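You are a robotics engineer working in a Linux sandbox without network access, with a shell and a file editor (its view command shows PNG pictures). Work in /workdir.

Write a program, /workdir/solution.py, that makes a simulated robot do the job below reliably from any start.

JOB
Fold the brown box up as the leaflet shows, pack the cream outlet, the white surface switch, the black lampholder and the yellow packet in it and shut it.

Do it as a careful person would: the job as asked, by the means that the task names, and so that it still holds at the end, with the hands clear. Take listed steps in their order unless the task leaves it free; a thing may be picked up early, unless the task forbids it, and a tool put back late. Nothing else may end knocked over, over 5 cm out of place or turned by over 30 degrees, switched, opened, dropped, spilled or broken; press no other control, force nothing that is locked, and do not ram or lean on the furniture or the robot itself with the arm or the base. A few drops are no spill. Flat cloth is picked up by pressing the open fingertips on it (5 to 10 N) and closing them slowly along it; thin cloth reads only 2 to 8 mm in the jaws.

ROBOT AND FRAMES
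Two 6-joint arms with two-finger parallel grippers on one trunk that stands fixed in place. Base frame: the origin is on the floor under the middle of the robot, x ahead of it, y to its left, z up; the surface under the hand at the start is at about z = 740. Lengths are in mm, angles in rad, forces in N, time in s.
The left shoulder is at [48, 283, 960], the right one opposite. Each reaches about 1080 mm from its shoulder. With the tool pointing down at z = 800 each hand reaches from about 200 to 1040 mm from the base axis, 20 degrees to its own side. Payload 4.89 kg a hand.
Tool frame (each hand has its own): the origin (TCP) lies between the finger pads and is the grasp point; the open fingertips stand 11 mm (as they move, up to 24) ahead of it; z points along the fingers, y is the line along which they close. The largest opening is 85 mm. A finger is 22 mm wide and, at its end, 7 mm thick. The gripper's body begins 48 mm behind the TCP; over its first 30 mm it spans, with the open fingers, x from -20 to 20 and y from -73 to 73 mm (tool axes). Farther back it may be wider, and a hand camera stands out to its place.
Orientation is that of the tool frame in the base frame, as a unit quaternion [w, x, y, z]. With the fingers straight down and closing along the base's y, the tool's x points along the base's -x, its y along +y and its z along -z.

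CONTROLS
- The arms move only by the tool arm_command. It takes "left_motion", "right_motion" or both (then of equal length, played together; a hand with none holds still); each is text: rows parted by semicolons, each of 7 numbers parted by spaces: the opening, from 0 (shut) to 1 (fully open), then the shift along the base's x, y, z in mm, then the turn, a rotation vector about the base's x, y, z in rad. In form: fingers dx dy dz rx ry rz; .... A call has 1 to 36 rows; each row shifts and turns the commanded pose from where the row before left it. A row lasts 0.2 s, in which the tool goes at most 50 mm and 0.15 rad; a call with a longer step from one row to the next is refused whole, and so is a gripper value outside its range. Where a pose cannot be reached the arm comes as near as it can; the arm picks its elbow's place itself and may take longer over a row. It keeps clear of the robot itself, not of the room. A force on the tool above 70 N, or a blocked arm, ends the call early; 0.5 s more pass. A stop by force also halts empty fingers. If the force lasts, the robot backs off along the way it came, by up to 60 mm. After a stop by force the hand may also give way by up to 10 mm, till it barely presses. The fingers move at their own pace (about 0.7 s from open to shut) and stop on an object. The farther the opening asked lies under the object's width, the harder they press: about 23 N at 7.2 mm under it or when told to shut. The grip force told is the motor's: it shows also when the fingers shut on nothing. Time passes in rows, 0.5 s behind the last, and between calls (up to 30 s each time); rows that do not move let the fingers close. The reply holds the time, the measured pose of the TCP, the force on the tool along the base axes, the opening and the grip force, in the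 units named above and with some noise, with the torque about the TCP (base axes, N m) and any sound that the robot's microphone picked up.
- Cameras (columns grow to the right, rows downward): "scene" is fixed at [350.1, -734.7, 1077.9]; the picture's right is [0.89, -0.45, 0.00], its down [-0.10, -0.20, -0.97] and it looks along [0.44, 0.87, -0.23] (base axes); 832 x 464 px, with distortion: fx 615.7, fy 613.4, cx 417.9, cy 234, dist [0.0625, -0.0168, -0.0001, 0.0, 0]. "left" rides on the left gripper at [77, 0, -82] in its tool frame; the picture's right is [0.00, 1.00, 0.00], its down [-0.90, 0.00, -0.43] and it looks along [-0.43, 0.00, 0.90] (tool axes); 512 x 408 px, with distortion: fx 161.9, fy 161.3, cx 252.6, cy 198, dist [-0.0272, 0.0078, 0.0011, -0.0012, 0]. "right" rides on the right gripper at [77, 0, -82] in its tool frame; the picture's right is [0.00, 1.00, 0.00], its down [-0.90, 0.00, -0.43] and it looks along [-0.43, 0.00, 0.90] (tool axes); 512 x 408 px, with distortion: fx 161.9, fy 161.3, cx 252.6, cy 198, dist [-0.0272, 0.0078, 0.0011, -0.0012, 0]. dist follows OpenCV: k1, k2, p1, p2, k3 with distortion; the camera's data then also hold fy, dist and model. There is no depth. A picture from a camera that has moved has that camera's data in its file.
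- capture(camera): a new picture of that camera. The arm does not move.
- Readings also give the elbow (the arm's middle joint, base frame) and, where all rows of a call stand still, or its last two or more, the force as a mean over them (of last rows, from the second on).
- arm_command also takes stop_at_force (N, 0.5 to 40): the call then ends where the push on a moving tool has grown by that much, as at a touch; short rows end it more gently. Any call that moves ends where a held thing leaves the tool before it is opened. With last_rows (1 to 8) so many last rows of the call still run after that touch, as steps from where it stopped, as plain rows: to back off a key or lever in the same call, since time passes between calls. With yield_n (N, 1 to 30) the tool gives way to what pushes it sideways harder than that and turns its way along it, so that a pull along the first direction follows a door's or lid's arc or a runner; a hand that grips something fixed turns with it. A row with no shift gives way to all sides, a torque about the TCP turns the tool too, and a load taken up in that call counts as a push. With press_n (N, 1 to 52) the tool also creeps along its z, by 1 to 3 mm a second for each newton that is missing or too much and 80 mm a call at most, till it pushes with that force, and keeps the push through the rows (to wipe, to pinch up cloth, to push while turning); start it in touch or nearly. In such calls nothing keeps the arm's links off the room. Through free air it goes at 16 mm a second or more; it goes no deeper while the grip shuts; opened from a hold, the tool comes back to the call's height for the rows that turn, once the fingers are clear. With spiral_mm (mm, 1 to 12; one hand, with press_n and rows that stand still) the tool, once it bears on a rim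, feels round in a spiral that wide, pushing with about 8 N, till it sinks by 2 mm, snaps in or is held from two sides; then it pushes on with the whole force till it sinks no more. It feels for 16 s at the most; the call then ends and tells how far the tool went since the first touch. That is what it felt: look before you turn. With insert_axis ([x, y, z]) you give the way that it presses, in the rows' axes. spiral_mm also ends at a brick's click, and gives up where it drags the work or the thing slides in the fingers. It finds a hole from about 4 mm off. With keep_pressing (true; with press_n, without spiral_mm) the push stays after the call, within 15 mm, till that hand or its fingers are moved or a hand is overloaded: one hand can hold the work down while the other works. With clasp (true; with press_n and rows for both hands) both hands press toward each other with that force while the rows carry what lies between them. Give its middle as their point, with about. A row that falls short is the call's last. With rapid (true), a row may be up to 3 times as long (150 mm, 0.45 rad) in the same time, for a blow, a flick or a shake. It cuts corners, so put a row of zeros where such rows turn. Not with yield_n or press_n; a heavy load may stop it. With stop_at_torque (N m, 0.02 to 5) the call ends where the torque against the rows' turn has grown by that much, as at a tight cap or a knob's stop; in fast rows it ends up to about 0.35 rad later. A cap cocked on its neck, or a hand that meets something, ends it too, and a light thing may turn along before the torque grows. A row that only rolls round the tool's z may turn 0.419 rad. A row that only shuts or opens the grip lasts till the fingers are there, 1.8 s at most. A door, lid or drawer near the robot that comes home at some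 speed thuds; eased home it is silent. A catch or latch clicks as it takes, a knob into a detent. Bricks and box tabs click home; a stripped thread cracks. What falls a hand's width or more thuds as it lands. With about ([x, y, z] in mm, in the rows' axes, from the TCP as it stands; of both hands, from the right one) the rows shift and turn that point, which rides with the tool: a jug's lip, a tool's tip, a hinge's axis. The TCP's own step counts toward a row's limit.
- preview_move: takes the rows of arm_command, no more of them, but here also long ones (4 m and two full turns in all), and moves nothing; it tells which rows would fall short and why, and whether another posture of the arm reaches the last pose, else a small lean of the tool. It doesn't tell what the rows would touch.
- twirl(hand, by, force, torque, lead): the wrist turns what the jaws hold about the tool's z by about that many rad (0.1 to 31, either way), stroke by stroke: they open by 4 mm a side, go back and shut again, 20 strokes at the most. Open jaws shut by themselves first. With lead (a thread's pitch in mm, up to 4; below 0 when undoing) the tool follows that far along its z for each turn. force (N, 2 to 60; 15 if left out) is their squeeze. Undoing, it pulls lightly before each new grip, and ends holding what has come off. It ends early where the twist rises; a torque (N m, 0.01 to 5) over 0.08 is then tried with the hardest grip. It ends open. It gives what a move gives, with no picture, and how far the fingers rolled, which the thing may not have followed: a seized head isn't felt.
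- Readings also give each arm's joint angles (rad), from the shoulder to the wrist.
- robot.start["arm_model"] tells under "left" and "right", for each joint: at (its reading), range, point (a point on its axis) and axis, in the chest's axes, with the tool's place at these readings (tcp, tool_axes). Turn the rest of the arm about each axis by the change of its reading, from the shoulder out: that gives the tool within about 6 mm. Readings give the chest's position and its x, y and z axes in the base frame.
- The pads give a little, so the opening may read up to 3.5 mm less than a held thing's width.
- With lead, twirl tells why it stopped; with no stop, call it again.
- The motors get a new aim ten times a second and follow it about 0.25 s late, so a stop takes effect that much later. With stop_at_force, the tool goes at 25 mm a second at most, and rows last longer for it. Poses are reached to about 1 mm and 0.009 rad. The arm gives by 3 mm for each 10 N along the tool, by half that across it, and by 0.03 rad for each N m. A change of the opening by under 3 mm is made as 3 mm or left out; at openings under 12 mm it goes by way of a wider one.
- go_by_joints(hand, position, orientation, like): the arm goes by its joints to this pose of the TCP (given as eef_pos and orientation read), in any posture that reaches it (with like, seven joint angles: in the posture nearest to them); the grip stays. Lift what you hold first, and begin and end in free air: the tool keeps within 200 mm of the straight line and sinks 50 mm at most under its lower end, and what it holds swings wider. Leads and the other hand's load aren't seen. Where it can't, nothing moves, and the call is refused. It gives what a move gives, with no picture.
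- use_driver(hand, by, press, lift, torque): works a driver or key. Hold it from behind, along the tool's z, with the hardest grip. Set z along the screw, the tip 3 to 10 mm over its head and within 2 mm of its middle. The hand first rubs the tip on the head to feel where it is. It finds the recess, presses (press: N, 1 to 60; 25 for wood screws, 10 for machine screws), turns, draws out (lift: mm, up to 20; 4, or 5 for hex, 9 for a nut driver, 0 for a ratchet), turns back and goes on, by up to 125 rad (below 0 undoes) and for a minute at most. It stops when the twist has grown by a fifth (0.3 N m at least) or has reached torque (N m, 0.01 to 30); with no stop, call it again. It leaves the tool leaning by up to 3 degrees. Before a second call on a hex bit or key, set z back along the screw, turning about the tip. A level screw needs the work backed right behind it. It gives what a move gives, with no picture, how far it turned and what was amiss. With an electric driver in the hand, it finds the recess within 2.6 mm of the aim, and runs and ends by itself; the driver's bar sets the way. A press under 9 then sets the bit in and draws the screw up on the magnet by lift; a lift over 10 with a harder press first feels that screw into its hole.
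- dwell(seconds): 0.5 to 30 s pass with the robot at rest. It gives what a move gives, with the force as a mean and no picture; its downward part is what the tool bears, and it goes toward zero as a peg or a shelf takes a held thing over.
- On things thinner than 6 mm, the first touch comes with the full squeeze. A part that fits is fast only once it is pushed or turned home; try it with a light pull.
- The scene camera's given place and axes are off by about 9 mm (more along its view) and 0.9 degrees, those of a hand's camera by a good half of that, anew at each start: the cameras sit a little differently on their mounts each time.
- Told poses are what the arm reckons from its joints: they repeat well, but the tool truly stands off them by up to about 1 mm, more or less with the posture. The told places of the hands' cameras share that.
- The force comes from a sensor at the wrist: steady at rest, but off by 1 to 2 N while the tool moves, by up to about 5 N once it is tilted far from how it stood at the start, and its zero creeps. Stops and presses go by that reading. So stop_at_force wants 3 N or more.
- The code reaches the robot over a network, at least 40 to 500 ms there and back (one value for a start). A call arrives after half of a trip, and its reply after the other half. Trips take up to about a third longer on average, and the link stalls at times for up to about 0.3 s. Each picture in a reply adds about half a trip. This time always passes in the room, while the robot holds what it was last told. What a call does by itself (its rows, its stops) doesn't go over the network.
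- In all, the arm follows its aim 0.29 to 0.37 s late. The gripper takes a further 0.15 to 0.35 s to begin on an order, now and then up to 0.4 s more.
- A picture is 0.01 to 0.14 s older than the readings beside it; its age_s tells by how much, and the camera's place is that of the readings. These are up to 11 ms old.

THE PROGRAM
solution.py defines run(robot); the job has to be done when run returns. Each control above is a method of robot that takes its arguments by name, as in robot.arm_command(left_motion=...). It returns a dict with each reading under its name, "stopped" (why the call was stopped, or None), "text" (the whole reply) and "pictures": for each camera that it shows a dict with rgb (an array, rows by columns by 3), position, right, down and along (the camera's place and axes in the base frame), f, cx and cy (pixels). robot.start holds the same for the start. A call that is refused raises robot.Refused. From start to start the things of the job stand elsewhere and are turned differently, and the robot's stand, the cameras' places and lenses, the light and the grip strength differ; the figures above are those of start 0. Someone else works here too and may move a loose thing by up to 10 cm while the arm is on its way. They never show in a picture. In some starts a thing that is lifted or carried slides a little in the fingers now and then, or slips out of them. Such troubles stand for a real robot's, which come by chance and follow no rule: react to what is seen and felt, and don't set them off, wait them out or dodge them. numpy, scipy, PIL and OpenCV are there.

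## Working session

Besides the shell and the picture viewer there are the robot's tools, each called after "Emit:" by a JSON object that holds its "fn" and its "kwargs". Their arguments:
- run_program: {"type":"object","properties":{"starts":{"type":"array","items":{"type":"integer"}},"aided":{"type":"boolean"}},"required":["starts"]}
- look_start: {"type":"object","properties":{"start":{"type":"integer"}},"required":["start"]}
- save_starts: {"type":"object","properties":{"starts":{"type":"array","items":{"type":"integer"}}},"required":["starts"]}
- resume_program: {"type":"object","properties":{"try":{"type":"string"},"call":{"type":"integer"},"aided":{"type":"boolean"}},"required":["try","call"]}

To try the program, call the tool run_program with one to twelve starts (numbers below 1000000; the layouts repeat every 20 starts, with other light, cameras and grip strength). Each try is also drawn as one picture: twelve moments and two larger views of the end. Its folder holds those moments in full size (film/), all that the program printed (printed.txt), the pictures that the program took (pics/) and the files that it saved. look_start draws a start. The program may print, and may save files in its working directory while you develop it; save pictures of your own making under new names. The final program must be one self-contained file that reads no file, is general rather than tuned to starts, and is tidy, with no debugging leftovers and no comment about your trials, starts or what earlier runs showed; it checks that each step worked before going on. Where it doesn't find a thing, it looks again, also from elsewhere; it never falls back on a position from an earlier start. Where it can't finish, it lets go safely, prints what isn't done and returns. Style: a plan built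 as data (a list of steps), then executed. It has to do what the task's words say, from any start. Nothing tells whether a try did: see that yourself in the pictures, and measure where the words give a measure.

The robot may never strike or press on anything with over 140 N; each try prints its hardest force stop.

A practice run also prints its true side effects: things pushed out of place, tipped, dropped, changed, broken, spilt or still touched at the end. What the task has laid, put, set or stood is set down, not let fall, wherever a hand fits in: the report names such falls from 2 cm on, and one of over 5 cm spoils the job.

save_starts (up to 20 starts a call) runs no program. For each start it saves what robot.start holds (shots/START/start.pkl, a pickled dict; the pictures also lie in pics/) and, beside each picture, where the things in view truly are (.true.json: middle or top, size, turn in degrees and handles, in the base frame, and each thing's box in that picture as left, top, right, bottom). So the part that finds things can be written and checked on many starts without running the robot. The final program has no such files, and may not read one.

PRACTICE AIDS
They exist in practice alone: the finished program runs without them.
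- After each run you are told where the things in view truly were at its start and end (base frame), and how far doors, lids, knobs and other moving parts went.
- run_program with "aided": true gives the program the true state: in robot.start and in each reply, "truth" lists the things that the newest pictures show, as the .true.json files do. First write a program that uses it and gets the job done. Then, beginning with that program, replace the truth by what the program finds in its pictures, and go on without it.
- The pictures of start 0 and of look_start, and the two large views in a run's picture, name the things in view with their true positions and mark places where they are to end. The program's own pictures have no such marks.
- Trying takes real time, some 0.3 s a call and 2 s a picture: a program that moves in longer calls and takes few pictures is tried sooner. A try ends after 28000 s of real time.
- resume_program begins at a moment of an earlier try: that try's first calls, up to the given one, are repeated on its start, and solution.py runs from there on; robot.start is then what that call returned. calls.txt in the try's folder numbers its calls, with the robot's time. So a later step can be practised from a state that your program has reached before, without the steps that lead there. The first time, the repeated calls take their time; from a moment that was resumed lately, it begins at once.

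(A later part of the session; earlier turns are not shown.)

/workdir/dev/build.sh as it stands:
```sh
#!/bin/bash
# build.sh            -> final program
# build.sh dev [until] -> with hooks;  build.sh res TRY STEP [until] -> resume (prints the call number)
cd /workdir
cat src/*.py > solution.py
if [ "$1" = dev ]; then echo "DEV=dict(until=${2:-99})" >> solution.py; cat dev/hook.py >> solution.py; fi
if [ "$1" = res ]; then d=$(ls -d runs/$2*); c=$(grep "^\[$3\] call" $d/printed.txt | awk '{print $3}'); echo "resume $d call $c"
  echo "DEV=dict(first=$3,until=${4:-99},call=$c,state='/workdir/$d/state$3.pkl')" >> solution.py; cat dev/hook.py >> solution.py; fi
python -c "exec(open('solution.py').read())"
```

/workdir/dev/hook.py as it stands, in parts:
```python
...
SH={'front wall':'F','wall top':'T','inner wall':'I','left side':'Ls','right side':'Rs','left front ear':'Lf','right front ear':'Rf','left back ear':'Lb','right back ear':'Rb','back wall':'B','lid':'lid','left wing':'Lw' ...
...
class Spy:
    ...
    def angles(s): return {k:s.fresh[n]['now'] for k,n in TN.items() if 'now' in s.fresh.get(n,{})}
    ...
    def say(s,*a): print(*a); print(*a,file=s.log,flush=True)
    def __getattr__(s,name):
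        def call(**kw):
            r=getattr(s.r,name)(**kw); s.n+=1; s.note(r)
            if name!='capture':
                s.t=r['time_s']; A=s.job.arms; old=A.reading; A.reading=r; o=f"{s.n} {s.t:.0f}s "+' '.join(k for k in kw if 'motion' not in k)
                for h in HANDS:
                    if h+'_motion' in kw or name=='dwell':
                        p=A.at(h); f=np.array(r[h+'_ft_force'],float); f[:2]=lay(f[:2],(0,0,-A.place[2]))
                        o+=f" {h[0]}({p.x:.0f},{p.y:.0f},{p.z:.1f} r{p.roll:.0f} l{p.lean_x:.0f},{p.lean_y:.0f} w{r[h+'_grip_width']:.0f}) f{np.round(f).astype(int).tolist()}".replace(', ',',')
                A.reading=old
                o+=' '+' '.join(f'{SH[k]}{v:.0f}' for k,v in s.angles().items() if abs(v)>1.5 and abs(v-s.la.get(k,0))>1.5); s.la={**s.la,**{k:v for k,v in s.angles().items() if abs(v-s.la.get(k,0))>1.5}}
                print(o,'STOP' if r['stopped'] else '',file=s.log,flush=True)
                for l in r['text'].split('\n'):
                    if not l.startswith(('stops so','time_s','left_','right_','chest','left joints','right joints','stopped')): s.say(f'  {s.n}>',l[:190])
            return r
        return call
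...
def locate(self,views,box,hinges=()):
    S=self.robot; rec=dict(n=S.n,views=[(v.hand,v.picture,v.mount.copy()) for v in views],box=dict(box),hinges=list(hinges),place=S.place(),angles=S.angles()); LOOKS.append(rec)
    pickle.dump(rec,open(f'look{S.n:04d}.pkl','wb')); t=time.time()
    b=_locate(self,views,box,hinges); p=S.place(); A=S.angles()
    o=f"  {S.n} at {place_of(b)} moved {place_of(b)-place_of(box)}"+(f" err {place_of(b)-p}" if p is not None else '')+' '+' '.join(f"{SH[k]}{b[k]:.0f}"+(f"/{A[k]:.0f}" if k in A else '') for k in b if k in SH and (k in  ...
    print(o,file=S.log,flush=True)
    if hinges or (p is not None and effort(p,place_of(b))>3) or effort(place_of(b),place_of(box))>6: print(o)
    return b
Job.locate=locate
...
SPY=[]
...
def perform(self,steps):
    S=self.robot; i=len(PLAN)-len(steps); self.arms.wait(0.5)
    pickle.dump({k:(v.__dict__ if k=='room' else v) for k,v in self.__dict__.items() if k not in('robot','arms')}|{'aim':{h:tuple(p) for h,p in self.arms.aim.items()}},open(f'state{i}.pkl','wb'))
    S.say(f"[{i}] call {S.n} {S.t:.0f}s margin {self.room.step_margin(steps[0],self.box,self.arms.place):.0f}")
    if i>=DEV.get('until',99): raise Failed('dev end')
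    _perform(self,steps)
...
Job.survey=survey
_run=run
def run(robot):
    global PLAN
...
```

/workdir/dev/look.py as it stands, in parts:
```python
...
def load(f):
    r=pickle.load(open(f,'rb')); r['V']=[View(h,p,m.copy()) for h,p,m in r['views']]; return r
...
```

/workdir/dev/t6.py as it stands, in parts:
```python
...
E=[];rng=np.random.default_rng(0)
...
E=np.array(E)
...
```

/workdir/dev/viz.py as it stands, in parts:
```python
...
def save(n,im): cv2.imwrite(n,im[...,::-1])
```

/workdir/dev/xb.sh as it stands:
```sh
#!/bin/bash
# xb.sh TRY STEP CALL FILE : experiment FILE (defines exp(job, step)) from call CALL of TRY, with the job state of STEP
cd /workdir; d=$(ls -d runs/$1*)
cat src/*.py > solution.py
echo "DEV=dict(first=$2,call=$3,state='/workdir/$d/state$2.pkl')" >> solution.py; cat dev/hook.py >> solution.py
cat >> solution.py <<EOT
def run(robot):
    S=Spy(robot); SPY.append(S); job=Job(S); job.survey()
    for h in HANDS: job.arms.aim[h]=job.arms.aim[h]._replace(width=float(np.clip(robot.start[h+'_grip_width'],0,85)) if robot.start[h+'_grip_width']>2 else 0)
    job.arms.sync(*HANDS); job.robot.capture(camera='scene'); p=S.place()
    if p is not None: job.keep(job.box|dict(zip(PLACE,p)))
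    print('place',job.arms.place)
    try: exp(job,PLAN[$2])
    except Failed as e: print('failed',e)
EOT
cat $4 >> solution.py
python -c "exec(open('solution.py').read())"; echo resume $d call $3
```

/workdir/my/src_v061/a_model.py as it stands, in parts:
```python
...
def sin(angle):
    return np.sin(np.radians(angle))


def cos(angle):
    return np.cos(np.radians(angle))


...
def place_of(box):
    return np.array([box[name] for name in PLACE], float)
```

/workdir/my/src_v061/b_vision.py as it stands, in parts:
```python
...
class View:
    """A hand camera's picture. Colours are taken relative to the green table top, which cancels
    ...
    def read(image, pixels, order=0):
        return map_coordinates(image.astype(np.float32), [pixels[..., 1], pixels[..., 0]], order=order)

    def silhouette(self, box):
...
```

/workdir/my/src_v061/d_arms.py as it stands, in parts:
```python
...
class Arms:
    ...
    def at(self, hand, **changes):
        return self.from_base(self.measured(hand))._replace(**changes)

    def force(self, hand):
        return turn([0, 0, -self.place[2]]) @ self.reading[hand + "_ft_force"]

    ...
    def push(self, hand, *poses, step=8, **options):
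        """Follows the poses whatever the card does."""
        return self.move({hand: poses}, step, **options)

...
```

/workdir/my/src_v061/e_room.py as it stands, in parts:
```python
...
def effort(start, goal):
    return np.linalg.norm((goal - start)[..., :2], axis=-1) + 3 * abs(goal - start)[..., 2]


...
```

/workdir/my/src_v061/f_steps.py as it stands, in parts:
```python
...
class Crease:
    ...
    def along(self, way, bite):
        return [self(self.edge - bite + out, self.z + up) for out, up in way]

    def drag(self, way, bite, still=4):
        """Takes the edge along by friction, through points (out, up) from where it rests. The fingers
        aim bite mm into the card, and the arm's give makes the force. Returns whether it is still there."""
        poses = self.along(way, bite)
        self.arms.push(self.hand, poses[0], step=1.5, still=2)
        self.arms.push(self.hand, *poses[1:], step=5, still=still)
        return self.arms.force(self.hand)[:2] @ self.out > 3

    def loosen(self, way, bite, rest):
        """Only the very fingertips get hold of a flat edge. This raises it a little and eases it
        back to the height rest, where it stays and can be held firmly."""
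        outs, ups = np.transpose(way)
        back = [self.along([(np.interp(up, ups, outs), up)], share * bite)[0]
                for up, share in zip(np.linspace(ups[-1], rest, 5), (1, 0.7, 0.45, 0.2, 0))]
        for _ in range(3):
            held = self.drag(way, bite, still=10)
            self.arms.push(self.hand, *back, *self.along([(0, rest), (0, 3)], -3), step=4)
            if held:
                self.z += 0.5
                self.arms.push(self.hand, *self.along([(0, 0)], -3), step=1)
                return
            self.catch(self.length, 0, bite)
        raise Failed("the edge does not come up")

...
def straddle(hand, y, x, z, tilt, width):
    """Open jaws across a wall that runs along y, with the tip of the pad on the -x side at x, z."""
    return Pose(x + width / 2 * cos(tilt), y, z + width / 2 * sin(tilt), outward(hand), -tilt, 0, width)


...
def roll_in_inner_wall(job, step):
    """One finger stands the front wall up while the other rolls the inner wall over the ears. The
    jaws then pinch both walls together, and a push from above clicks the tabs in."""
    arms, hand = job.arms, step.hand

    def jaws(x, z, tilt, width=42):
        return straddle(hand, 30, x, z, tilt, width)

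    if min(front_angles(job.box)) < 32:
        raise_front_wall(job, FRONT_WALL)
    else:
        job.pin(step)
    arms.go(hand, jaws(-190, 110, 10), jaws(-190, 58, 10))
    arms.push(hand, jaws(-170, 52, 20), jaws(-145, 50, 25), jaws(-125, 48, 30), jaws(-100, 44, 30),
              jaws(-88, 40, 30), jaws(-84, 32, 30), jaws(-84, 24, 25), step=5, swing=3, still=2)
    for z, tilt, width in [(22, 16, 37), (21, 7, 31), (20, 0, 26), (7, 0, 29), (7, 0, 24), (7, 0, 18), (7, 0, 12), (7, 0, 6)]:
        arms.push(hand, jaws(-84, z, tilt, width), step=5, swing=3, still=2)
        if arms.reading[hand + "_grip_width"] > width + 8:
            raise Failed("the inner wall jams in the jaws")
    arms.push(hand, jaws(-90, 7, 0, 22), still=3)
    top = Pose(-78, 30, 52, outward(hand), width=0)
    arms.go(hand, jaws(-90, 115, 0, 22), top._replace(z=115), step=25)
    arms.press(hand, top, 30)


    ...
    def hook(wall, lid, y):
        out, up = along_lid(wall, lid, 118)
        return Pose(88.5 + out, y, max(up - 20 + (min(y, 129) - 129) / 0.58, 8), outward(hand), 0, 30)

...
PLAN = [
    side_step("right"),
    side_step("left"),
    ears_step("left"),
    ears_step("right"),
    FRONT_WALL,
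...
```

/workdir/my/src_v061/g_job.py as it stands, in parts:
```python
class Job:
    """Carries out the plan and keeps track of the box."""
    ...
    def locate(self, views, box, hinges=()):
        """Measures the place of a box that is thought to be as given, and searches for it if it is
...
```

```bash
cd /workdir && cat > dev/step.sh <<'EOT'
#!/bin/bash
# step.sh DIR STEP : trace of one step
awk -v s="[$2]" '$1==s{p=1;print;next} /^\[/{p=0} p' $1/trace.txt | sed 's/stop_at_force/saf/; s/press_n insert_axis/pn/; s/keep_pressing//; s/-0,/0,/g; s/,-0 /,0 /; s/ l0,0//; s/  */ /g'
EOT
chmod +x dev/step.sh; for s in 111 106 101; do echo == $s; dev/step.sh runs/061_start$s 5 | sed -n '14,30p' | cut -c1-150; done; echo; dev/step.sh runs/061_start111 10 | sed -n '11,70p' | grep -v "f\[-\?[01],-\?[012],-\?[01]\] *$" | cut -c1-150
```

```text
== 111
291 710s l(-63,29,38.8 r-90 l-18,0 w43) f[2,3,26] I15 
292 713s l(-68,29,24.8 r-90 l-7,0 w31) f[1,1,2] F88 T95 I42 Lf90 Rf90 STOP
293 714s l(-68,29,23.8 r-90 l-7,0 w30) f[1,1,5] 
294 717s l(-70,30,21.2 r-90 w26) f[2,0,1] I54 STOP
295 718s l(-70,30,21.0 r-90 w26) f[1,1,4] 
296 720s l(-69,30,7.7 r-90 w29) f[1,1,4] I59 
297 722s l(-70,29,7.0 r-90 w26) f[5,1,1] I63 
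298 724s l(-72,30,7.0 r-90 l-1,0 w21) f[7,0,1] T84 I81 Ls89 Rs89 
299 727s l(-76,30,7.4 r-90 l-1,0 w14) f[7,-1,1] T71 I102 
300 729s l(-78,30,7.5 r-90 w9) f[8,-1,2] F90 I108 
301 732s l(-78,30,6.6 r-90 w22) f[-1,1,1] T76 I103 
302 734s l(-80,30,115.8 r-90 w22) f[-1,0,1] 
303 736s l(-78,30,114.4 r-90 w0) f[-1,0,1] 
304 739s saf l(-78,30,61.6 r-90 w0) f[-1,1,1] 
305 742s saf l(-78,30,53.0 r-90 w0) f[-1,0,2] T81 I98 STOP
 305> heard: click, click
306 744s pn l(-76,30,51.4 r-90 w0) f[-7,5,31] T89 I90 
== 106
234 523s l(-63,30,38.5 r-90 l-18,0 w43) f[1,5,31] I15 
235 525s l(-68,30,24.9 r-90 l-7,0 w29) f[0,1,2] F88 T95 I45 Ls90 Rs90 Lf90 Rf90 STOP
236 527s l(-68,30,23.6 r-90 l-7,0 w32) f[1,0,4] T93 
237 529s l(-70,30,21.1 r-90 w25) f[1,1,4] F90 T97 I53 Lf91 Rf91 
238 532s l(-68,30,7.1 r-90 w30) f[2,1,3] I58 Lf90 Rf90 
239 534s l(-70,30,6.6 r-90 w26) f[6,0,1] I64 
240 536s l(-72,30,6.9 r-90 l-1,0 w20) f[5,1,1] T82 I84 
241 539s l(-76,30,7.3 r-90 w13) f[5,1,2] T70 I105 Ls88 Rs88 
242 541s l(-78,30,7.4 r-90 w9) f[10,0,0] T72 I108 
243 544s l(-78,30,6.8 r-90 w21) f[0,0,0] T76 I103 
244 546s l(-79,31,114.9 r-90 w21) f[1,0,0] 
245 548s l(-78,29,114.2 r-90 w0) f[0,0,0] 
246 550s saf l(-77,30,63.0 r-90 w0) f[1,0,0] 
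247 553s saf l(-78,31,52.8 r-90 w0) f[1,0,1] T81 I98 STOP
 247> heard: click, click
248 555s pn l(-76,31,51.4 r-90 w0) f[-4,4,29] T88 I91 
249 556s l(-78,31,119.7 r-90 w0) f[0,0,0] 
== 101
234 534s l(-64,29,38.4 r-90 l-21,0 w38) f[-2,0,4] T83 I24 Ls91 Rs92 Lf100 Rf104 STOP
235 536s l(-63,29,31.7 r-90 l-17,0 w40) f[0,1,14] T80 I41 Rf100 
236 538s l(-66,30,24.0 r-90 l-7,0 w32) f[2,0,2] T97 I39 Lf92 Rf92 STOP
237 540s l(-67,30,23.4 r-90 l-7,0 w32) f[3,-2,2] I40 
238 542s l(-69,30,22.6 r-90 l-1,0 w27) f[3,0,1] F89 I50 Lf90 Rf90 STOP
239 543s l(-71,30,21.2 r-90 w26) f[2,0,5] I53 
240 545s l(-70,30,7.6 r-90 w30) f[1,0,3] I59 
241 548s l(-70,30,6.9 r-90 l-1,0 w26) f[3,0,0] I62 STOP
242 549s l(-70,30,7.5 r-90 w26) f[3,0,0] STOP
243 550s l(-70,30,7.2 r-90 w26) f[6,-1,1] 
244 552s l(-72,30,7.8 r-90 l-1,0 w22) f[9,-1,0] T87 I77 Ls89 Rs89 
245 554s l(-75,30,7.9 r-90 w16) f[10,-1,0] T74 I97 
246 555s l(-78,30,8.0 r-90 w10) f[8,0,0] T72 I108 
247 558s l(-80,30,7.1 r-90 w22) f[-1,0,0] T77 I102 
248 561s l(-78,30,114.5 r-90 w22) f[0,0,0] 
249 563s l(-78,30,115.3 r-90 w0) f[-1,0,0] 
250 566s saf l(-78,29,62.5 r-90 w0) f[0,0,0] 

476 1138s r(205,-144,0.1 r90 l-1,0 w0) f[0,0,8] 
477 1143s r(205,-139,0.2 r90 l-1,0 w0) f[-2,-10,2] 
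478 1145s r(205,-139,0.3 r90 l-1,0 w0) f[-2,-15,1] 
483 1157s r(204,-143,4.0 r90 l-1,0 w0) f[2,0,0] 
484 1160s r(204,-143,0.0 r90 l-1,0 w0) f[1,0,8] 
485 1166s r(204,-139,0.7 r90 l-1,0 w0) f[-4,-13,2] 
486 1167s r(204,-139,0.6 r90 l-1,0 w0) f[0,-14,1] 
492 1182s r(205,-143,0.1 r90 l-1,0 w0) f[0,0,10] 
493 1188s r(204,-138,0.1 r90 l-1,0 w0) f[-3,-12,3] 
494 1189s r(204,-138,0.1 r90 l-1,0 w0) f[-1,-13,3] 
500 1205s r(205,-143,0.0 r90 l-1,0 w0) f[1,1,8] 
501 1210s r(205,-138,0.2 r90 l-1,0 w0) f[-3,-13,2] 
503 1213s r(206,-138,130.3 r90 l-5,-2 w0) f[2,1,0] 
505 1218s l(196,55,84.0 r-90 w50) f[-2,0,1] lid6 STOP
506 1219s l(197,55,129.6 r-90 w50) f[-1,0,2] 
507 1220s l(197,120,130.2 r-90 w50) f[-1,0,2] 
508 1224s l(221,119,130.2 r0 w0) f[-1,0,2] 
 513 at [561.9 178.2 11.5] moved [ 1.7 -0.1 0.3] err [-0.2 0.2 0.2] Rw1/0 c0.000 2s
515 1236s l(194,56,130.0 r-90 w50) f[-1,0,2] 
516 1238s l(196,55,65.4 r-90 w50) f[-1,0,2] 
517 1241s saf l(195,55,12.7 r-90 w50) f[-1,0,2] 
518 1243s saf l(195,56,3.0 r-90 w50) f[-1,0,3] lid2 STOP
519 1245s pn l(196,56,2.0 r-90 w52) f[-6,3,35] 
 522 at [561.5 178.6 11.2] moved [-0.3 0.3 -0.3] err [-0.5 0.5 -0.1] Lf84/90 c0.000 0s
526 1258s r(205,-143,0.1 r90 l-1,0 w0) f[-1,1,11] 
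527 1262s r(205,-138,0.0 r90 l-2,0 w0) f[0,-12,2] 
528 1264s r(205,-138,0.0 r90 l-2,0 w0) f[-1,-17,2] 
534 1279s r(205,-143,0.0 r90 l-1,0 w0) f[1,0,8] 
535 1284s r(205,-138,0.0 r90 l-2,0 w0) f[-3,-13,3] 
536 1286s r(205,-138,0.1 r90 l-1,0 w0) f[-3,-16,1] 
537 1290s r(205,-135,14.2 r90 l-2,0 w0) f[-2,-15,1] Rw22 
```

```bash
cd /workdir && cat > dev/lifts.py <<'EOT'
import sys,re,glob
for d in sorted(sum((glob.glob(f'runs/{a}*') for a in sys.argv[1:]),[])):
    L=open(d+'/trace.txt').read().split('\n'); step=None; out=d[5:]+':'; rows=[]
    for l in L:
        m=re.match(r'\[(\d+)\]',l)
        if m: step=int(m[1])
        m=re.match(r'(\d+) (\d+)s +([lr])\((-?\d+),(-?\d+),(-?[\d.]+) r\S+ l\S+ w0\) f\[(-?\d+),(-?\d+),(-?\d+)\]',l)
        rows.append((step,)+tuple(map(float,m.groups()[3:])) if m else None)
    for a,b,c in zip(rows,rows[1:],rows[2:]):
        if a and b and c and a[3]<2.5 and b[3]<2.5 and c[3]>9 and b[0] in (0,1,4,6,8,9,10):
            k=4 if b[0] in (4,6,8) else 5
            if abs(b[k])>3: out+=f" {b[0]}{'*' if abs(a[k])>3 else ''}:{abs(b[k]):.0f}N/z{b[3]:.1f}{'+' if abs(c[k])>3 else 'FAIL'}"
    print(out)
EOT
python dev/lifts.py 057 061
```

```text
057_start16: 6*:7N/z-0.1+ 8*:17N/z1.2FAIL 8*:16N/z1.0+ 8:10N/z0.8+ 9*:21N/z0.1+ 9:14N/z-0.2+ 10*:20N/z0.0+ 10:15N/z-0.2+
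061_start100: 0*:21N/z0.3+ 0:14N/z0.0+ 1*:18N/z0.0+ 1:11N/z0.3+ 4*:10N/z-5.9+ 4:9N/z-5.1FAIL 6*:11N/z1.9+ 8*:21N/z2.3+ 9*:17N/z0.2+ 9:10N/z0.9+ 10*:21N/z0.1+ 10:13N/z0.1+
061_start101: 0*:21N/z0.1+ 0:11N/z0.4+ 1*:22N/z0.0+ 1:13N/z0.7+ 4*:10N/z0.2+ 4:10N/z0.2FAIL 6*:7N/z0.3+ 8*:17N/z1.3+ 9*:22N/z-0.1+ 9:14N/z0.0+ 10*:21N/z0.2+ 10:13N/z0.3+
061_start106: 0*:20N/z-0.5+ 0:12N/z0.2+ 1*:19N/z0.0+ 1:11N/z0.4+ 4*:9N/z-6.9+ 4:9N/z-6.5FAIL 6*:10N/z0.1+ 8*:19N/z0.0FAIL 8*:17N/z1.3+ 9*:22N/z-0.1+ 9:14N/z-0.1+ 10*:16N/z-0.9+ 10:11N/z-0.8+
061_start111: 0*:19N/z0.1+ 0:10N/z0.6+ 1*:21N/z0.2+ 1:12N/z0.9+ 4*:11N/z-6.2+ 4:11N/z-5.4FAIL 6*:8N/z1.4+ 8*:18N/z1.6+ 8:11N/z2.3+ 9*:18N/z0.0+ 9:10N/z0.0+ 10*:15N/z0.3FAIL 10*:14N/z0.6FAIL 10*:13N/z0.1FAIL 10:13N/z0.2FAIL 10*:17N/z0.0FAIL 10*:16N/z0.1+ 10:11N/z1.0+
```

```bash
cd /workdir && cat > dev/x3.py <<'EOT'
def exp(job,step):
    arms,hand=job.arms,step.hand; S=job.robot
    def jaws(x,z,tilt,width=42): return straddle(hand,30,x,z,tilt,width)
    def say(tag):
        S.capture(camera='scene'); A=S.angles(); S.capture(camera='right'); A|=S.angles(); p=arms.at(hand)
        print(tag,f'{p.x:.1f},{p.z:.1f}',np.round(arms.force(hand)),f"w{arms.reading['left_grip_width']:.0f}",' '.join(f'{SH[k]}{v:.1f}' for k,v in A.items() if SH[k] in 'F T I Lf Rf Ls'.split()))
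    arms.aim[hand]=arms.aim[hand]._replace(width=42)
    arms.push(hand,jaws(-170,52,20),jaws(-145,50,25),jaws(-125,48,30),jaws(-100,46,30),step=5,swing=3,still=2); say('a')
    for k in [(-88,44,30),(-82,43,30),(-82,38,30),(-83,33,30),(-84,29,29),(-84,24,25),(-84,22,16,37),(-84,21,7,31),(-84,20,0,26)]:
        arms.push(hand,jaws(*k),step=5,swing=3,still=2); say(k)
EOT
dev/xb.sh 061_start100 5 241 dev/x3.py
```

```text
resume runs/061_start100 call 241
```

Emit:
{"fn": "resume_program", "kwargs": {"try": "061_start100", "call": 241, "aided": true}}

```text
start 100: the program ran to its end; ended at 634 s after 34 calls; force stops 0; side effects: set box is still touched; set box front is still touched; set box inner is still touched; picture: runs/062_start100/film.png
truly, at the start (base frame, mm): brown box middle [719.0, 238.0, 741.0], turned -98.0 degrees; cream outlet middle [730.0, -35.0, 765.0], turned -90.0 degrees; brown box inside top [721.0, 238.0, 743.0], turned -98.0 degrees; white surface switch middle [730.0, -127.0, 763.0], turned -90.0 degrees; black lampholder middle [625.0, -35.0, 766.0], turned -90.0 degrees; yellow packet middle [625.0, -127.0, 761.0], turned -90.0 degrees; brown box inner wall middle [559.0, 262.0, 741.0], turned to -0.0 degrees (shut 90.0, open 0.0); small black board middle [680.0, -80.0, 745.0], turned -90.0 degrees; brown box wall top middle [586.0, 258.0, 741.0], turned to -0.0 degrees (shut 90.0, open 0.0); brown box front wall middle [614.0, 254.0, 741.0], turned to -0.0 degrees (shut 90.0, open 0.0); brown box left front ear middle [630.0, 368.0, 741.0], turned to -0.0 degrees (shut 90.0, open 0.0); brown box right front ear middle [596.0, 139.0, 741.0], turned to -0.0 degrees (shut 90.0, open 0.0); brown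 box left side middle [736.0, 353.0, 741.0], turned to 0.0 degrees (shut 90.0, open 0.0); brown box right side middle [702.0, 123.0, 741.0], turned to 0.0 degrees (shut 90.0, open 0.0)
truly, at the end (base frame, mm): brown box middle [606.0, 195.0, 741.0], turned -81.0 degrees; cream outlet middle [730.0, -35.0, 765.0], turned -90.0 degrees; brown box inside top [608.0, 195.0, 743.0], turned -81.0 degrees; white surface switch middle [730.0, -127.0, 763.0], turned -90.0 degrees; black lampholder middle [625.0, -35.0, 766.0], turned -90.0 degrees; yellow packet middle [625.0, -127.0, 761.0], turned -90.0 degrees; brown box wall top middle [528.0, 183.0, 790.0], turned to 97.4 degrees (shut 90.0, open 0.0); brown box inner wall middle [544.0, 185.0, 769.0], turned to 52.4 degrees (shut 90.0, open 0.0); brown box front wall middle [525.0, 182.0, 766.0], turned to 89.1 degrees (shut 90.0, open 0.0); brown box left front ear middle [519.0, 244.0, 766.0], turned to 89.6 degrees (shut 90.0, open 0.0); brown box right back ear middle [693.0, 143.0, 766.0], turned to 89.2 degrees (shut 90.0, open 0.0); brown box back wall middle [711.0, 210.0, 741.0], turned to 0.0 degrees (shut 90.0, open 0.0); brown box right side middle [620.0, 104.0, 766.0], turned to 90.0 degrees (shut 90.0, open 0.0); brown box right front ear middle [538.0, 121.0, 766.0], turned to 89.6 degrees (shut 90.0, open 0.0); brown box left side middle [593.0, 285.0, 766.0], turned to 90.0 degrees (shut 90.0, open 0.0); brown box left back ear middle [675.0, 270.0, 766.0], turned to 88.3 degrees (shut 90.0, open 0.0)
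truly, parts that move: brown box inner wall turns from 90 (shut) to 0 (open) degrees: -0 at the start, -1.2 to 52.4 on the way, 52.4 at the end; brown box wall top turns from 90 (shut) to 0 (open) degrees: -0 at the start, -0.6 to 97.4 on the way, 97.4 at the end; brown box front wall turns from 90 (shut) to 0 (open) degrees: -0 at the start, -0 to 92.2 on the way, 89.1 at the end; brown box left front ear turns from 90 (shut) to 0 (open) degrees: -0 at the start, -0 to 155.2 on the way, 89.6 at the end; brown box right front ear turns from 90 (shut) to 0 (open) degrees: -0 at the start, -0 to 156.1 on the way, 89.6 at the end; brown box left side turns from 90 (shut) to 0 (open) degrees: 0 at the start, 0 to 134.1 on the way, 90 at the end; brown box right side turns from 90 (shut) to 0 (open) degrees: 0 at the start, 0 to 133.9 on the way, 90 at the end; brown box back wall turns from 90 (shut) to 0 (open) degrees: -0 at the start, -0 to -0 on the way, 0 at the end
place [605.4 194.2   8.4]
a -82.4,56.9 [-3.  1.  0.] w42 F87.8 T52.9 I2.3 Ls80.1 Lf95.4 Rf95.6
(-88, 44, 30) -70.7,55.7 [-4. -0.  2.] w42 F92.1 T55.7 I4.8 Ls80.9 Lf102.8 Rf102.8
(-82, 43, 30) -64.8,54.7 [-4. -0.  3.] w43 F92.2 T57.7 I5.9 Ls81.2 Lf103.7 Rf103.7
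(-82, 38, 30) -64.0,51.0 [-4.  1.  7.] w43 F92.1 T62.7 I9.0 Ls82.4 Lf105.4 Rf105.4
(-83, 33, 30) -64.4,48.0 [-4.  1. 10.] w44 F91.8 T66.3 I11.4 Ls83.6 Lf106.3 Rf106.3
(-84, 29, 29) -65.3,45.7 [-4.  2. 14.] w44 F91.5 T68.8 I14.4 Ls84.7 Lf106.7 Rf106.7
(-84, 24, 25) -64.3,39.9 [-2.  4. 15.] w44 F91.2 T82.1 I14.4 Ls89.8 Lf107.0 Rf107.0
(-84, 22, 16, 37) -63.5,38.4 [ 0.  4. 25.] w40 F91.0 T84.9 I21.8 Ls91.6 Lf103.9 Rf103.9
(-84, 21, 7, 31) -67.7,24.5 [ 2. -2.  3.] w30 F89.3 T97.1 I42.2 Ls90.0 Lf89.8 Rf89.8
(-84, 20, 0, 26) -70.2,22.2 [ 0. -0.  6.] w25 F89.0 T97.4 I52.4 Ls90.0 Lf89.6 Rf89.6
```

```bash
cd /workdir && python - <<'EOT'
p='dev/x3.py'; s=open(p).read()
a=s.index("    for k in")
s=s[:a]+'''    def far(x,z,t,w): return jaws(x-w*cos(t),z-w*sin(t),t,w)
    for k in [(-38,60,30,55),(-38,50,27,54),(-40,43,24,51),(-45,41,20,44),(-50,39,16,38),(-55,32,8,31),(-58,20,0,26)]:
        arms.push(hand,far(*k),step=5,swing=3,still=2); say(k)
'''
open(p,'w').write(s)
EOT
dev/xb.sh 061_start100 5 241 dev/x3.py
```

```text
resume runs/061_start100 call 241
```

Emit:
{"fn": "resume_program", "kwargs": {"try": "061_start100", "call": 241, "aided": true}}

```text
start 100: the program ran to its end; ended at 628 s after 27 calls; force stops 0; side effects: set box is still touched; set box front is still touched; set box inner is still touched; picture: runs/063_start100/film.png
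truly, at the start (base frame, mm): brown box middle [719.0, 238.0, 741.0], turned -98.0 degrees; cream outlet middle [730.0, -35.0, 765.0], turned -90.0 degrees; brown box inside top [721.0, 238.0, 743.0], turned -98.0 degrees; white surface switch middle [730.0, -127.0, 763.0], turned -90.0 degrees; black lampholder middle [625.0, -35.0, 766.0], turned -90.0 degrees; yellow packet middle [625.0, -127.0, 761.0], turned -90.0 degrees; brown box inner wall middle [559.0, 262.0, 741.0], turned to -0.0 degrees (shut 90.0, open 0.0); small black board middle [680.0, -80.0, 745.0], turned -90.0 degrees; brown box wall top middle [586.0, 258.0, 741.0], turned to -0.0 degrees (shut 90.0, open 0.0); brown box front wall middle [614.0, 254.0, 741.0], turned to -0.0 degrees (shut 90.0, open 0.0); brown box left front ear middle [630.0, 368.0, 741.0], turned to -0.0 degrees (shut 90.0, open 0.0); brown box right front ear middle [596.0, 139.0, 741.0], turned to -0.0 degrees (shut 90.0, open 0.0); brown box left side middle [736.0, 353.0, 741.0], turned to 0.0 degrees (shut 90.0, open 0.0); brown box right side middle [702.0, 123.0, 741.0], turned to 0.0 degrees (shut 90.0, open 0.0)
truly, at the end (base frame, mm): brown box middle [606.0, 194.0, 741.0], turned -81.0 degrees; cream outlet middle [730.0, -35.0, 765.0], turned -90.0 degrees; brown box inside top [608.0, 195.0, 743.0], turned -81.0 degrees; white surface switch middle [730.0, -127.0, 763.0], turned -90.0 degrees; black lampholder middle [625.0, -35.0, 766.0], turned -90.0 degrees; yellow packet middle [625.0, -127.0, 761.0], turned -90.0 degrees; brown box wall top middle [529.0, 183.0, 790.0], turned to 97.8 degrees (shut 90.0, open 0.0); brown box inner wall middle [544.0, 185.0, 769.0], turned to 50.2 degrees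 (shut 90.0, open 0.0); brown box front wall middle [525.0, 182.0, 766.0], turned to 89.7 degrees (shut 90.0, open 0.0); brown box left front ear middle [519.0, 244.0, 766.0], turned to 89.8 degrees (shut 90.0, open 0.0); brown box right back ear middle [693.0, 143.0, 766.0], turned to 89.2 degrees (shut 90.0, open 0.0); brown box back wall middle [711.0, 210.0, 741.0], turned to 0.0 degrees (shut 90.0, open 0.0); brown box right side middle [620.0, 104.0, 766.0], turned to 90.2 degrees (shut 90.0, open 0.0); brown box right front ear middle [538.0, 121.0, 766.0], turned to 89.9 degrees (shut 90.0, open 0.0); brown box left side middle [592.0, 285.0, 766.0], turned to 90.2 degrees (shut 90.0, open 0.0); brown box left back ear middle [675.0, 269.0, 766.0], turned to 88.3 degrees (shut 90.0, open 0.0)
truly, parts that move: brown box inner wall turns from 90 (shut) to 0 (open) degrees: -0 at the start, -0 to 50.2 on the way, 50.2 at the end; brown box wall top turns from 90 (shut) to 0 (open) degrees: -0 at the start, -0 to 97.8 on the way, 97.8 at the end; brown box front wall turns from 90 (shut) to 0 (open) degrees: -0 at the start, -0 to 92.1 on the way, 89.7 at the end; brown box left front ear turns from 90 (shut) to 0 (open) degrees: -0 at the start, -0 to 107 on the way, 89.8 at the end; brown box right front ear turns from 90 (shut) to 0 (open) degrees: -0 at the start, -0 to 107 on the way, 89.9 at the end; brown box left side turns from 90 (shut) to 0 (open) degrees: 0 at the start, 0 to 91.6 on the way, 90.2 at the end; brown box right side turns from 90 (shut) to 0 (open) degrees: 0 at the start, 0 to 91.6 on the way, 90.2 at the end; brown box right back ear turns from 90 (shut) to 0 (open) degrees: 89.2 at the start, 89.2 to 89.2 on the way, 89.2 at the end
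place [605.4 194.2   8.4]
a -82.4,56.9 [-3.  1.  0.] w42 F87.8 T52.9 I2.3 Ls80.1 Lf95.4 Rf95.6
(-38, 60, 30, 55) -61.8,48.6 [-4. -1.  5.] w58 F92.0 T61.7 I9.7 Ls82.3 Lf105.0 Rf105.0
(-38, 50, 27, 54) -61.1,42.7 [-2.  2. 10.] w57 F91.4 T70.6 I14.0 Ls85.2 Lf106.6 Rf106.5
(-40, 43, 24, 51) -62.0,37.8 [-1.  2. 10.] w54 F91.1 T82.3 I13.1 Ls89.5 Lf107.0 Rf107.0
(-45, 41, 20, 44) -65.1,37.6 [-2.  1.  8.] w46 F91.1 T88.2 I13.1 Ls91.6 Lf105.3 Rf105.3
(-50, 39, 16, 38) -66.9,39.4 [-1.  1. 11.] w39 F91.0 T88.4 I13.6 Ls91.6 Lf104.7 Rf104.7
(-55, 32, 8, 31) -65.6,39.7 [ 4.  2. 19.] w33 F90.8 T83.4 I28.0 Ls91.6 Lf102.0 Rf102.0
(-58, 20, 0, 26) -69.8,22.6 [-0. -0.  6.] w26 F89.7 T97.8 I50.1 Ls90.2 Lf89.9 Rf90.0
```

```bash
cd /workdir && sed -i 's/(-45,41,20,44),(-50,39,16,38),(-55,32,8,31),(-58,20,0,26)/(-41,38,22,49),(-43,33,20,46),(-45,29,16,43),(-48,25,12,39),(-53,22,6,33),(-58,20,0,26)/' dev/x3.py && dev/xb.sh 061_start100 5 241 dev/x3.py
```

```text
resume runs/061_start100 call 241
```

Emit:
{"fn": "resume_program", "kwargs": {"try": "061_start100", "call": 241, "aided": true}}

```text
start 100: the program ran to its end; ended at 635 s after 34 calls; force stops 0; side effects: set box is still touched; set box front is still touched; set box inner is still touched; picture: runs/064_start100/film.png
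truly, at the start (base frame, mm): brown box middle [719.0, 238.0, 741.0], turned -98.0 degrees; cream outlet middle [730.0, -35.0, 765.0], turned -90.0 degrees; brown box inside top [721.0, 238.0, 743.0], turned -98.0 degrees; white surface switch middle [730.0, -127.0, 763.0], turned -90.0 degrees; black lampholder middle [625.0, -35.0, 766.0], turned -90.0 degrees; yellow packet middle [625.0, -127.0, 761.0], turned -90.0 degrees; brown box inner wall middle [559.0, 262.0, 741.0], turned to -0.0 degrees (shut 90.0, open 0.0); small black board middle [680.0, -80.0, 745.0], turned -90.0 degrees; brown box wall top middle [586.0, 258.0, 741.0], turned to -0.0 degrees (shut 90.0, open 0.0); brown box front wall middle [614.0, 254.0, 741.0], turned to -0.0 degrees (shut 90.0, open 0.0); brown box left front ear middle [630.0, 368.0, 741.0], turned to -0.0 degrees (shut 90.0, open 0.0); brown box right front ear middle [596.0, 139.0, 741.0], turned to -0.0 degrees (shut 90.0, open 0.0); brown box left side middle [736.0, 353.0, 741.0], turned to 0.0 degrees (shut 90.0, open 0.0); brown box right side middle [702.0, 123.0, 741.0], turned to 0.0 degrees (shut 90.0, open 0.0)
truly, at the end (base frame, mm): brown box middle [606.0, 195.0, 741.0], turned -81.0 degrees; cream outlet middle [730.0, -35.0, 765.0], turned -90.0 degrees; brown box inside top [608.0, 195.0, 743.0], turned -81.0 degrees; white surface switch middle [730.0, -127.0, 763.0], turned -90.0 degrees; black lampholder middle [625.0, -35.0, 766.0], turned -90.0 degrees; yellow packet middle [625.0, -127.0, 761.0], turned -90.0 degrees; brown box wall top middle [527.0, 183.0, 791.0], turned to 91.2 degrees (shut 90.0, open 0.0); brown box inner wall middle [543.0, 185.0, 770.0], turned to 59.9 degrees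 (shut 90.0, open 0.0); brown box front wall middle [524.0, 182.0, 766.0], turned to 88.4 degrees (shut 90.0, open 0.0); brown box left front ear middle [519.0, 245.0, 766.0], turned to 89.5 degrees (shut 90.0, open 0.0); brown box right back ear middle [693.0, 143.0, 766.0], turned to 89.2 degrees (shut 90.0, open 0.0); brown box back wall middle [711.0, 211.0, 741.0], turned to 0.0 degrees (shut 90.0, open 0.0); brown box right side middle [620.0, 104.0, 766.0], turned to 89.2 degrees (shut 90.0, open 0.0); brown box right front ear middle [538.0, 121.0, 766.0], turned to 89.5 degrees (shut 90.0, open 0.0); brown box left side middle [592.0, 285.0, 766.0], turned to 89.2 degrees (shut 90.0, open 0.0); brown box left back ear middle [674.0, 270.0, 766.0], turned to 88.3 degrees (shut 90.0, open 0.0)
truly, parts that move: brown box inner wall turns from 90 (shut) to 0 (open) degrees: -0 at the start, -0 to 60.6 on the way, 59.9 at the end; brown box wall top turns from 90 (shut) to 0 (open) degrees: -0 at the start, -0 to 91.2 on the way, 91.2 at the end; brown box front wall turns from 90 (shut) to 0 (open) degrees: -0 at the start, -0 to 92.1 on the way, 88.4 at the end; brown box left front ear turns from 90 (shut) to 0 (open) degrees: -0 at the start, -0 to 106.9 on the way, 89.5 at the end; brown box right front ear turns from 90 (shut) to 0 (open) degrees: -0 at the start, -0 to 106.9 on the way, 89.5 at the end; brown box left side turns from 90 (shut) to 0 (open) degrees: 0 at the start, 0 to 91.7 on the way, 89.2 at the end; brown box right side turns from 90 (shut) to 0 (open) degrees: 0 at the start, 0 to 91.7 on the way, 89.2 at the end; brown box right back ear turns from 90 (shut) to 0 (open) degrees: 89.2 at the start, 89.2 to 89.2 on the way, 89.2 at the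 end
place [605.4 194.2   8.4]
a -82.0,56.8 [-4.  0.  1.] w42 F88.1 T53.2 I2.3 Ls80.1 Lf95.9 Rf96.1
(-38, 60, 30, 55) -61.8,48.8 [-4. -0.  5.] w58 F92.0 T61.7 I10.0 Ls82.4 Lf105.0 Rf105.0
(-38, 50, 27, 54) -61.0,42.8 [-2.  2. 10.] w57 F91.4 T70.1 I14.8 Ls85.2 Lf106.5 Rf106.5
(-40, 43, 24, 51) -62.2,38.0 [-2. -1. 10.] w53 F91.1 T82.3 I13.1 Ls89.5 Lf106.9 Rf106.9
(-41, 38, 22, 49) -62.0,35.1 [-1.  1. 13.] w52 F91.1 T87.3 I13.9 Ls91.6 Lf106.3 Rf106.3
(-43, 33, 20, 46) -62.0,34.6 [ 1.  1. 19.] w49 F91.0 T85.3 I20.1 Ls91.6 Lf104.5 Rf104.5
(-45, 29, 16, 43) -63.2,30.6 [ 2.  1. 15.] w46 F89.4 T89.8 I34.1 Ls89.2 Lf92.1 Rf92.1
(-48, 25, 12, 39) -66.2,23.1 [ 0. -1.  4.] w39 F87.4 T89.6 I42.5 Ls89.1 Lf89.4 Rf89.4
(-53, 22, 6, 33) -69.4,20.8 [ 3. -1.  1.] w34 F87.7 T88.8 I54.2 Ls89.3 Lf89.5 Rf89.5
(-58, 20, 0, 26) -70.4,20.5 [ 2. -0.  2.] w27 F88.4 T91.1 I59.9 Ls89.2 Lf89.5 Rf89.5
```

```bash
cd /workdir && python - <<'EOT'
p='src/f_steps.py'; s=open(p).read()
a=s.index("    arms.push(hand, jaws(-170, 52, 20)"); b=s.index("        if arms.reading[hand + \"_grip_width\"] > width + 8")
s=s[:a]+'''    arms.push(hand, jaws(-170, 52, 20), jaws(-125, 48, 30), jaws(-100, 46, 30), step=5, swing=3)
    roll = [(32, 30, 54), (25, 27, 54), (22, 24, 51), (17, 20, 46), (17, 16, 43), (17, 12, 39), (18, 6, 33)]
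    pinch = [(20, 0, 26), (7, 0, 29), (7, 0, 24), (7, 0, 18), (7, 0, 12), (7, 0, 6)]
    for z, tilt, width in roll + pinch:
        arms.push(hand, jaws(-86 if tilt else -84, z, tilt, width), step=5, swing=3, still=2)
'''+s[b:]
s=s.replace('> width + 8:','> width + 9:')
a=s.index("        outs, ups = np.transpose(way)"); b=s.index("            self.arms.push(self.hand, *back")
s=s[:a]+'''        outs, ups = np.transpose(way)
        for depth in (bite, 1.3 * bite, 1.5 * bite):
            held = self.drag(way, depth, still=10)
            back = [self.along([(np.interp(up, ups, outs), up)], share * depth)[0]
                    for up, share in zip(np.linspace(ups[-1], rest, 5), (1, 0.7, 0.45, 0.2, 0))]
'''+s[b:]
open(p,'w').write(s)
EOT
cat dev/look.py; python - <<'EOT'
import sys; sys.path.insert(0,'dev')
exec(open('dev/look.py').read().split("if __name__")[0])
import pickle
r=pickle.load(open('runs/061_start106/look0617.pkl','rb')); V=[View(*v) for v in r['views']]
ims=[]
for v in V:
    im=v.picture['rgb'].copy(); m=cv2.erode(v.silhouette(r['box']),np.ones((3,3),np.uint8))>0
    im2=im.copy(); im2[m&v.table]=(255,0,0); c=cv2.findContours(np.uint8(m),cv2.RETR_LIST,cv2.CHAIN_APPROX_NONE)[0]; cv2.drawContours(im2,c,-1,(0,255,255),1); ims.append(im2)
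from PIL import Image
Image.fromarray(cv2.resize(np.hstack(ims),None,fx=1.5,fy=1.5)).save('my/c106.png')
EOT
```

```text
"""look.py FILE.pkl [true]: re-runs locate on a saved look and draws it"""
import sys,pickle,glob
exec(''.join(open(f).read() for f in sorted(glob.glob('/workdir/src/*.py'))))
np.set_printoptions(precision=1, suppress=True, linewidth=200)
def load(f):
    r=pickle.load(open(f,'rb')); r['V']=[View(h,p,m.copy()) for h,p,m in r['views']]; return r
def draw(V,box,name,scale=2):
    ims=[]
    for v in V:
        im=cv2.resize(v.picture['rgb'],None,fx=scale,fy=scale,interpolation=cv2.INTER_CUBIC)[...,::-1].copy()
        fr=panel_frames(box)
        for n,p in PANELS.items():
            o=np.linspace(p.outline,np.roll(p.outline,-1,0),6,endpoint=False,axis=1).reshape(-1,2)
            cv2.polylines(im,[np.int32((v.project(on_panel(fr[n],o))+.5)*scale)],True,(255,255,255),1,cv2.LINE_AA)
        for n,r in v.find_edges(box,4).items():
            for q in r: cv2.circle(im,tuple(np.int32((q[3:5]+.5)*scale)),2,(0,0,255),-1)
        ims.append(im)
    cv2.imwrite(name,np.hstack(ims) if len(ims)<3 else np.vstack([np.hstack(ims[:2]),np.hstack(ims[2:4])]))
def truebox(r):
    b=dict(r['box']); b.update(r['angles']); b.update(zip(PLACE,r['place'])); return b
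if __name__=='__main__':
    r=load(sys.argv[1]); print(r['hinges'],{k:round(v) for k,v in r['box'].items()}); print(r['place'],r['angles'])
    b=truebox(r); draw(r['V'],b,sys.argv[2])
```

View /workdir/my/c106.png

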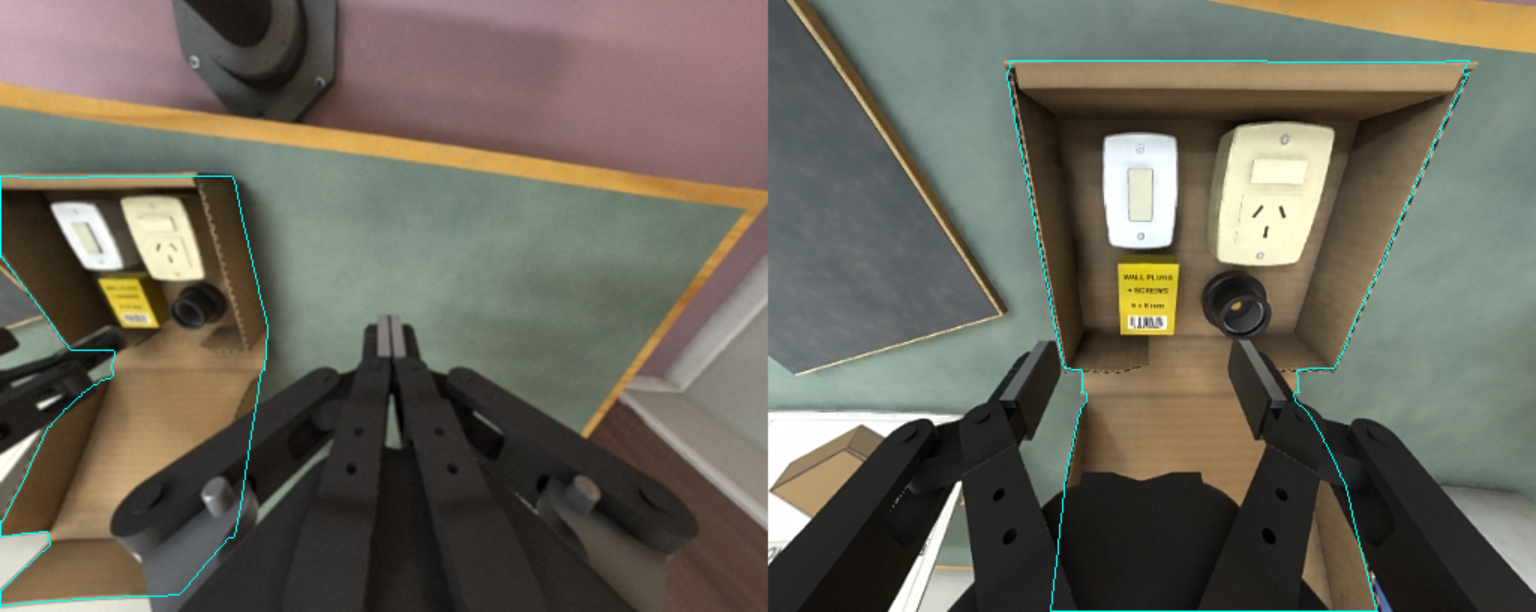

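```bash
cd /workdir && cat > dev/relook.py <<'EOT'
"""re-runs Job.locate on the saved looks of tries; prints errors by step"""
import re,time
exec(open('/workdir/dev/look.py').read().split("if __name__")[0])
from multiprocessing import Pool
def one(a):
    f,step=a; r=load(f); job=Job.__new__(Job); box=dict(r['box'])
    if step>5: box|={k:v for k,v in PLAN[5].sets.items()}
    if r['place'] is None: return None
    try: b=job.locate(r['V'],box,r['hinges'])
    except Failed: return f,step,None,None,0
    return f,step,place_of(b)-r['place'],{k:b[k]-r['angles'][k] for k in r['hinges'] if k in r['angles']},len(r['V'])
if __name__=='__main__':
    lo,hi=map(int,sys.argv[1].split('-')); J=[]
    for d in sorted(sum((glob.glob(f'runs/{a}*') for a in sys.argv[2:]),[])):
        M=[(int(c),int(s)) for s,c in re.findall(r'^\[(\d+)\] call (\d+)',open(d+'/trace.txt').read(),re.M)]
        for f in sorted(glob.glob(d+'/look*.pkl')):
            n=int(f[-8:-4]); s=max(s for c,s in M if c<=n)
            if lo<=s<=hi: J.append((f,s))
    R=[r for r in Pool(2).map(one,J) if r]
    for r in R:
        if r[2] is None: print('LOST',r[0])
    R=[r for r in R if r[2] is not None]
    for key in sorted({(r[1],r[4]) for r in R}):
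        Q=[r for r in R if (r[1],r[4])==key]; E=np.array([r[2] for r in Q]); A={}
        for r in Q:
            for k,v in r[3].items(): A.setdefault(k,[]).append(v)
        print(key,len(Q),'mean',E.mean(0),'max',abs(E).max(0),{k[:7]:(round(min(v)),round(max(v))) for k,v in A.items()} or '')
EOT
time OMP_NUM_THREADS=1 python dev/relook.py 0-16 061
```

```text
(0, 1) 8 mean [ 0.  -0.1 -0.3] max [0.9 2.  1.9] 
(0, 2) 4 mean [ 0.1 -0.   0.1] max [0.7 0.2 0.3] 
(0, 4) 4 mean [-0.  0. -0.] max [0.3 0.5 0.3] {'right s': (0, 1)}
(1, 2) 4 mean [-0.1 -0.2  0.1] max [0.8 0.7 0.3] 
(1, 4) 4 mean [-0.  -0.  -0.1] max [0.4 0.6 0.3] {'left si': (0, 1)}
(2, 1) 2 mean [-0.1 -0.6 -0.1] max [0.1 0.8 0.2] 
(2, 2) 4 mean [-0.4 -0.3  0.1] max [1.  0.9 0.3] 
(2, 4) 4 mean [-0.2  0.1  0. ] max [0.7 0.7 0.2] {'left fr': (-5, 3), 'left ba': (0, 1)}
(3, 1) 1 mean [-1.4 -0.8 -0.1] max [1.4 0.8 0.1] 
(3, 2) 4 mean [-0.2 -0.4 -0.1] max [0.8 0.6 0.3] 
(3, 4) 4 mean [-0.1 -0.2 -0.1] max [0.4 0.6 0.2] {'right f': (1, 2), 'right b': (0, 2)}
(4, 2) 4 mean [-0.4 -0.1  0. ] max [0.7 0.7 0.2] 
(4, 4) 4 mean [-0.  -0.3 -0. ] max [0.1 0.6 0.3] {'front w': (0, 1), 'wall to': (2, 3)}
(5, 2) 5 mean [-0.4  0.4 -0.1] max [0.7 1.2 0.4] 
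(5, 4) 5 mean [-0.5 -0.5  0. ] max [1.2 1.1 0.1] {'front w': (1, 2), 'wall to': (-77, -3), 'inner w': (-4, 6)}
(6, 1) 3 mean [-0.5 -0.1  0. ] max [0.7 0.2 0.1] 
(6, 2) 4 mean [ 0.   0.3 -0. ] max [0.4 0.7 0.1] 
(6, 4) 4 mean [-0.4 -0.3 -0. ] max [0.7 0.8 0.2] 
(7, 2) 4 mean [ 0.2  0.6 -0.1] max [0.6 1.1 0.2] 
(7, 4) 4 mean [-0.3 -0.4  0. ] max [0.5 0.8 0.1] {'back wa': (-1, 0)}
(8, 1) 3 mean [-0.1  0.1 -0.1] max [0.3 0.3 0.2] 
(8, 2) 4 mean [-0.6  0.8 -0.2] max [1.3 1.4 0.3] 
(8, 4) 4 mean [-0.2  0.3 -0. ] max [0.7 1.1 0.3] {'flap': (1, 2)}
(9, 2) 4 mean [-0.6 -0.   0. ] max [1.  0.4 0.2] 
(9, 4) 4 mean [-0.1 -0.  -0. ] max [0.2 0.5 0.1] {'left wi': (0, 1)}
(10, 1) 2 mean [-0.  -0.2  0. ] max [0.4 0.4 0. ] 
(10, 2) 5 mean [-1.1 -0.2 -0. ] max [2.7 1.2 0.1] 
(10, 4) 5 mean [-0.   0.2 -0. ] max [0.4 0.7 0.2] {'right w': (0, 1)}
(11, 2) 4 mean [-1.1 -0.3  0.2] max [1.5 1.1 0.4] 
(11, 4) 4 mean [-0.3 -0.3  0.1] max [0.4 0.6 0.3] 
(12, 1) 2 mean [-0.7 -0.5 -0.2] max [0.9 0.5 0.3] 
(12, 2) 8 mean [-0.5 -0.2 -0.1] max [0.9 1.1 0.2] 
(13, 2) 8 mean [-0.7  0.1 -0.1] max [1.4 1.3 0.2] 
(14, 2) 8 mean [-2.2 -0.5  0. ] max [3.7 2.1 0.2] 
(15, 2) 8 mean [-2.  -0.6 -0.1] max [3.1 2.1 0.1] 
(16, 2) 4 mean [-0.6  0.2  0. ] max [0.8 1.  0.2] 
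(16, 4) 4 mean [ 0.3  0.2 -0.1] max [0.5 0.6 0.4] {'lid': (-2, -1)}
real	2m24.183s
user	4m3.599s
sys	0m1.708s
```

```bash
cd /workdir && python - <<'EOT'
p='dev/hook.py'; s=open(p).read()
s=s.replace("    if hinges or (p is not None and effort(p,place_of(b))>3) or effort(place_of(b),place_of(box))>6: print(o)\n","")
s=s.replace("s.say(f'  {s.n}>',l[:190])","(s.quiet if 'click' in l else s.say)(f'  {s.n}>',l[:190])")
s=s.replace("    def __getattr__(s,name):","    def quiet(s,*a): print(*a,file=s.log,flush=True)\n    def __getattr__(s,name):")
s=s.replace('S.say(f"[{i}] call','S.quiet(f"[{i}] call')
s=s.replace("_run=run\n","""import builtins
def print(*a,**k):
    if 'file' in k: return builtins.print(*a,**k)
    if SPY and ':' in str(a[0]): builtins.print('##',*a,file=SPY[0].log,flush=True)
    if not str(a[0]).startswith(('done:','stopped: dev')) or 'shut the lid' in a: builtins.print(*a)
_run=run
""")
open(p,'w').write(s)
p='dev/build.sh'; s=open(p).read()
s=s.replace('$d/printed.txt','$d/trace.txt').replace('until=${2:-99})"','until=${2:-99},first=${3:-0})"')
open(p,'w').write(s)
EOT
dev/build.sh dev 16 12
```

```text
(no output)
```

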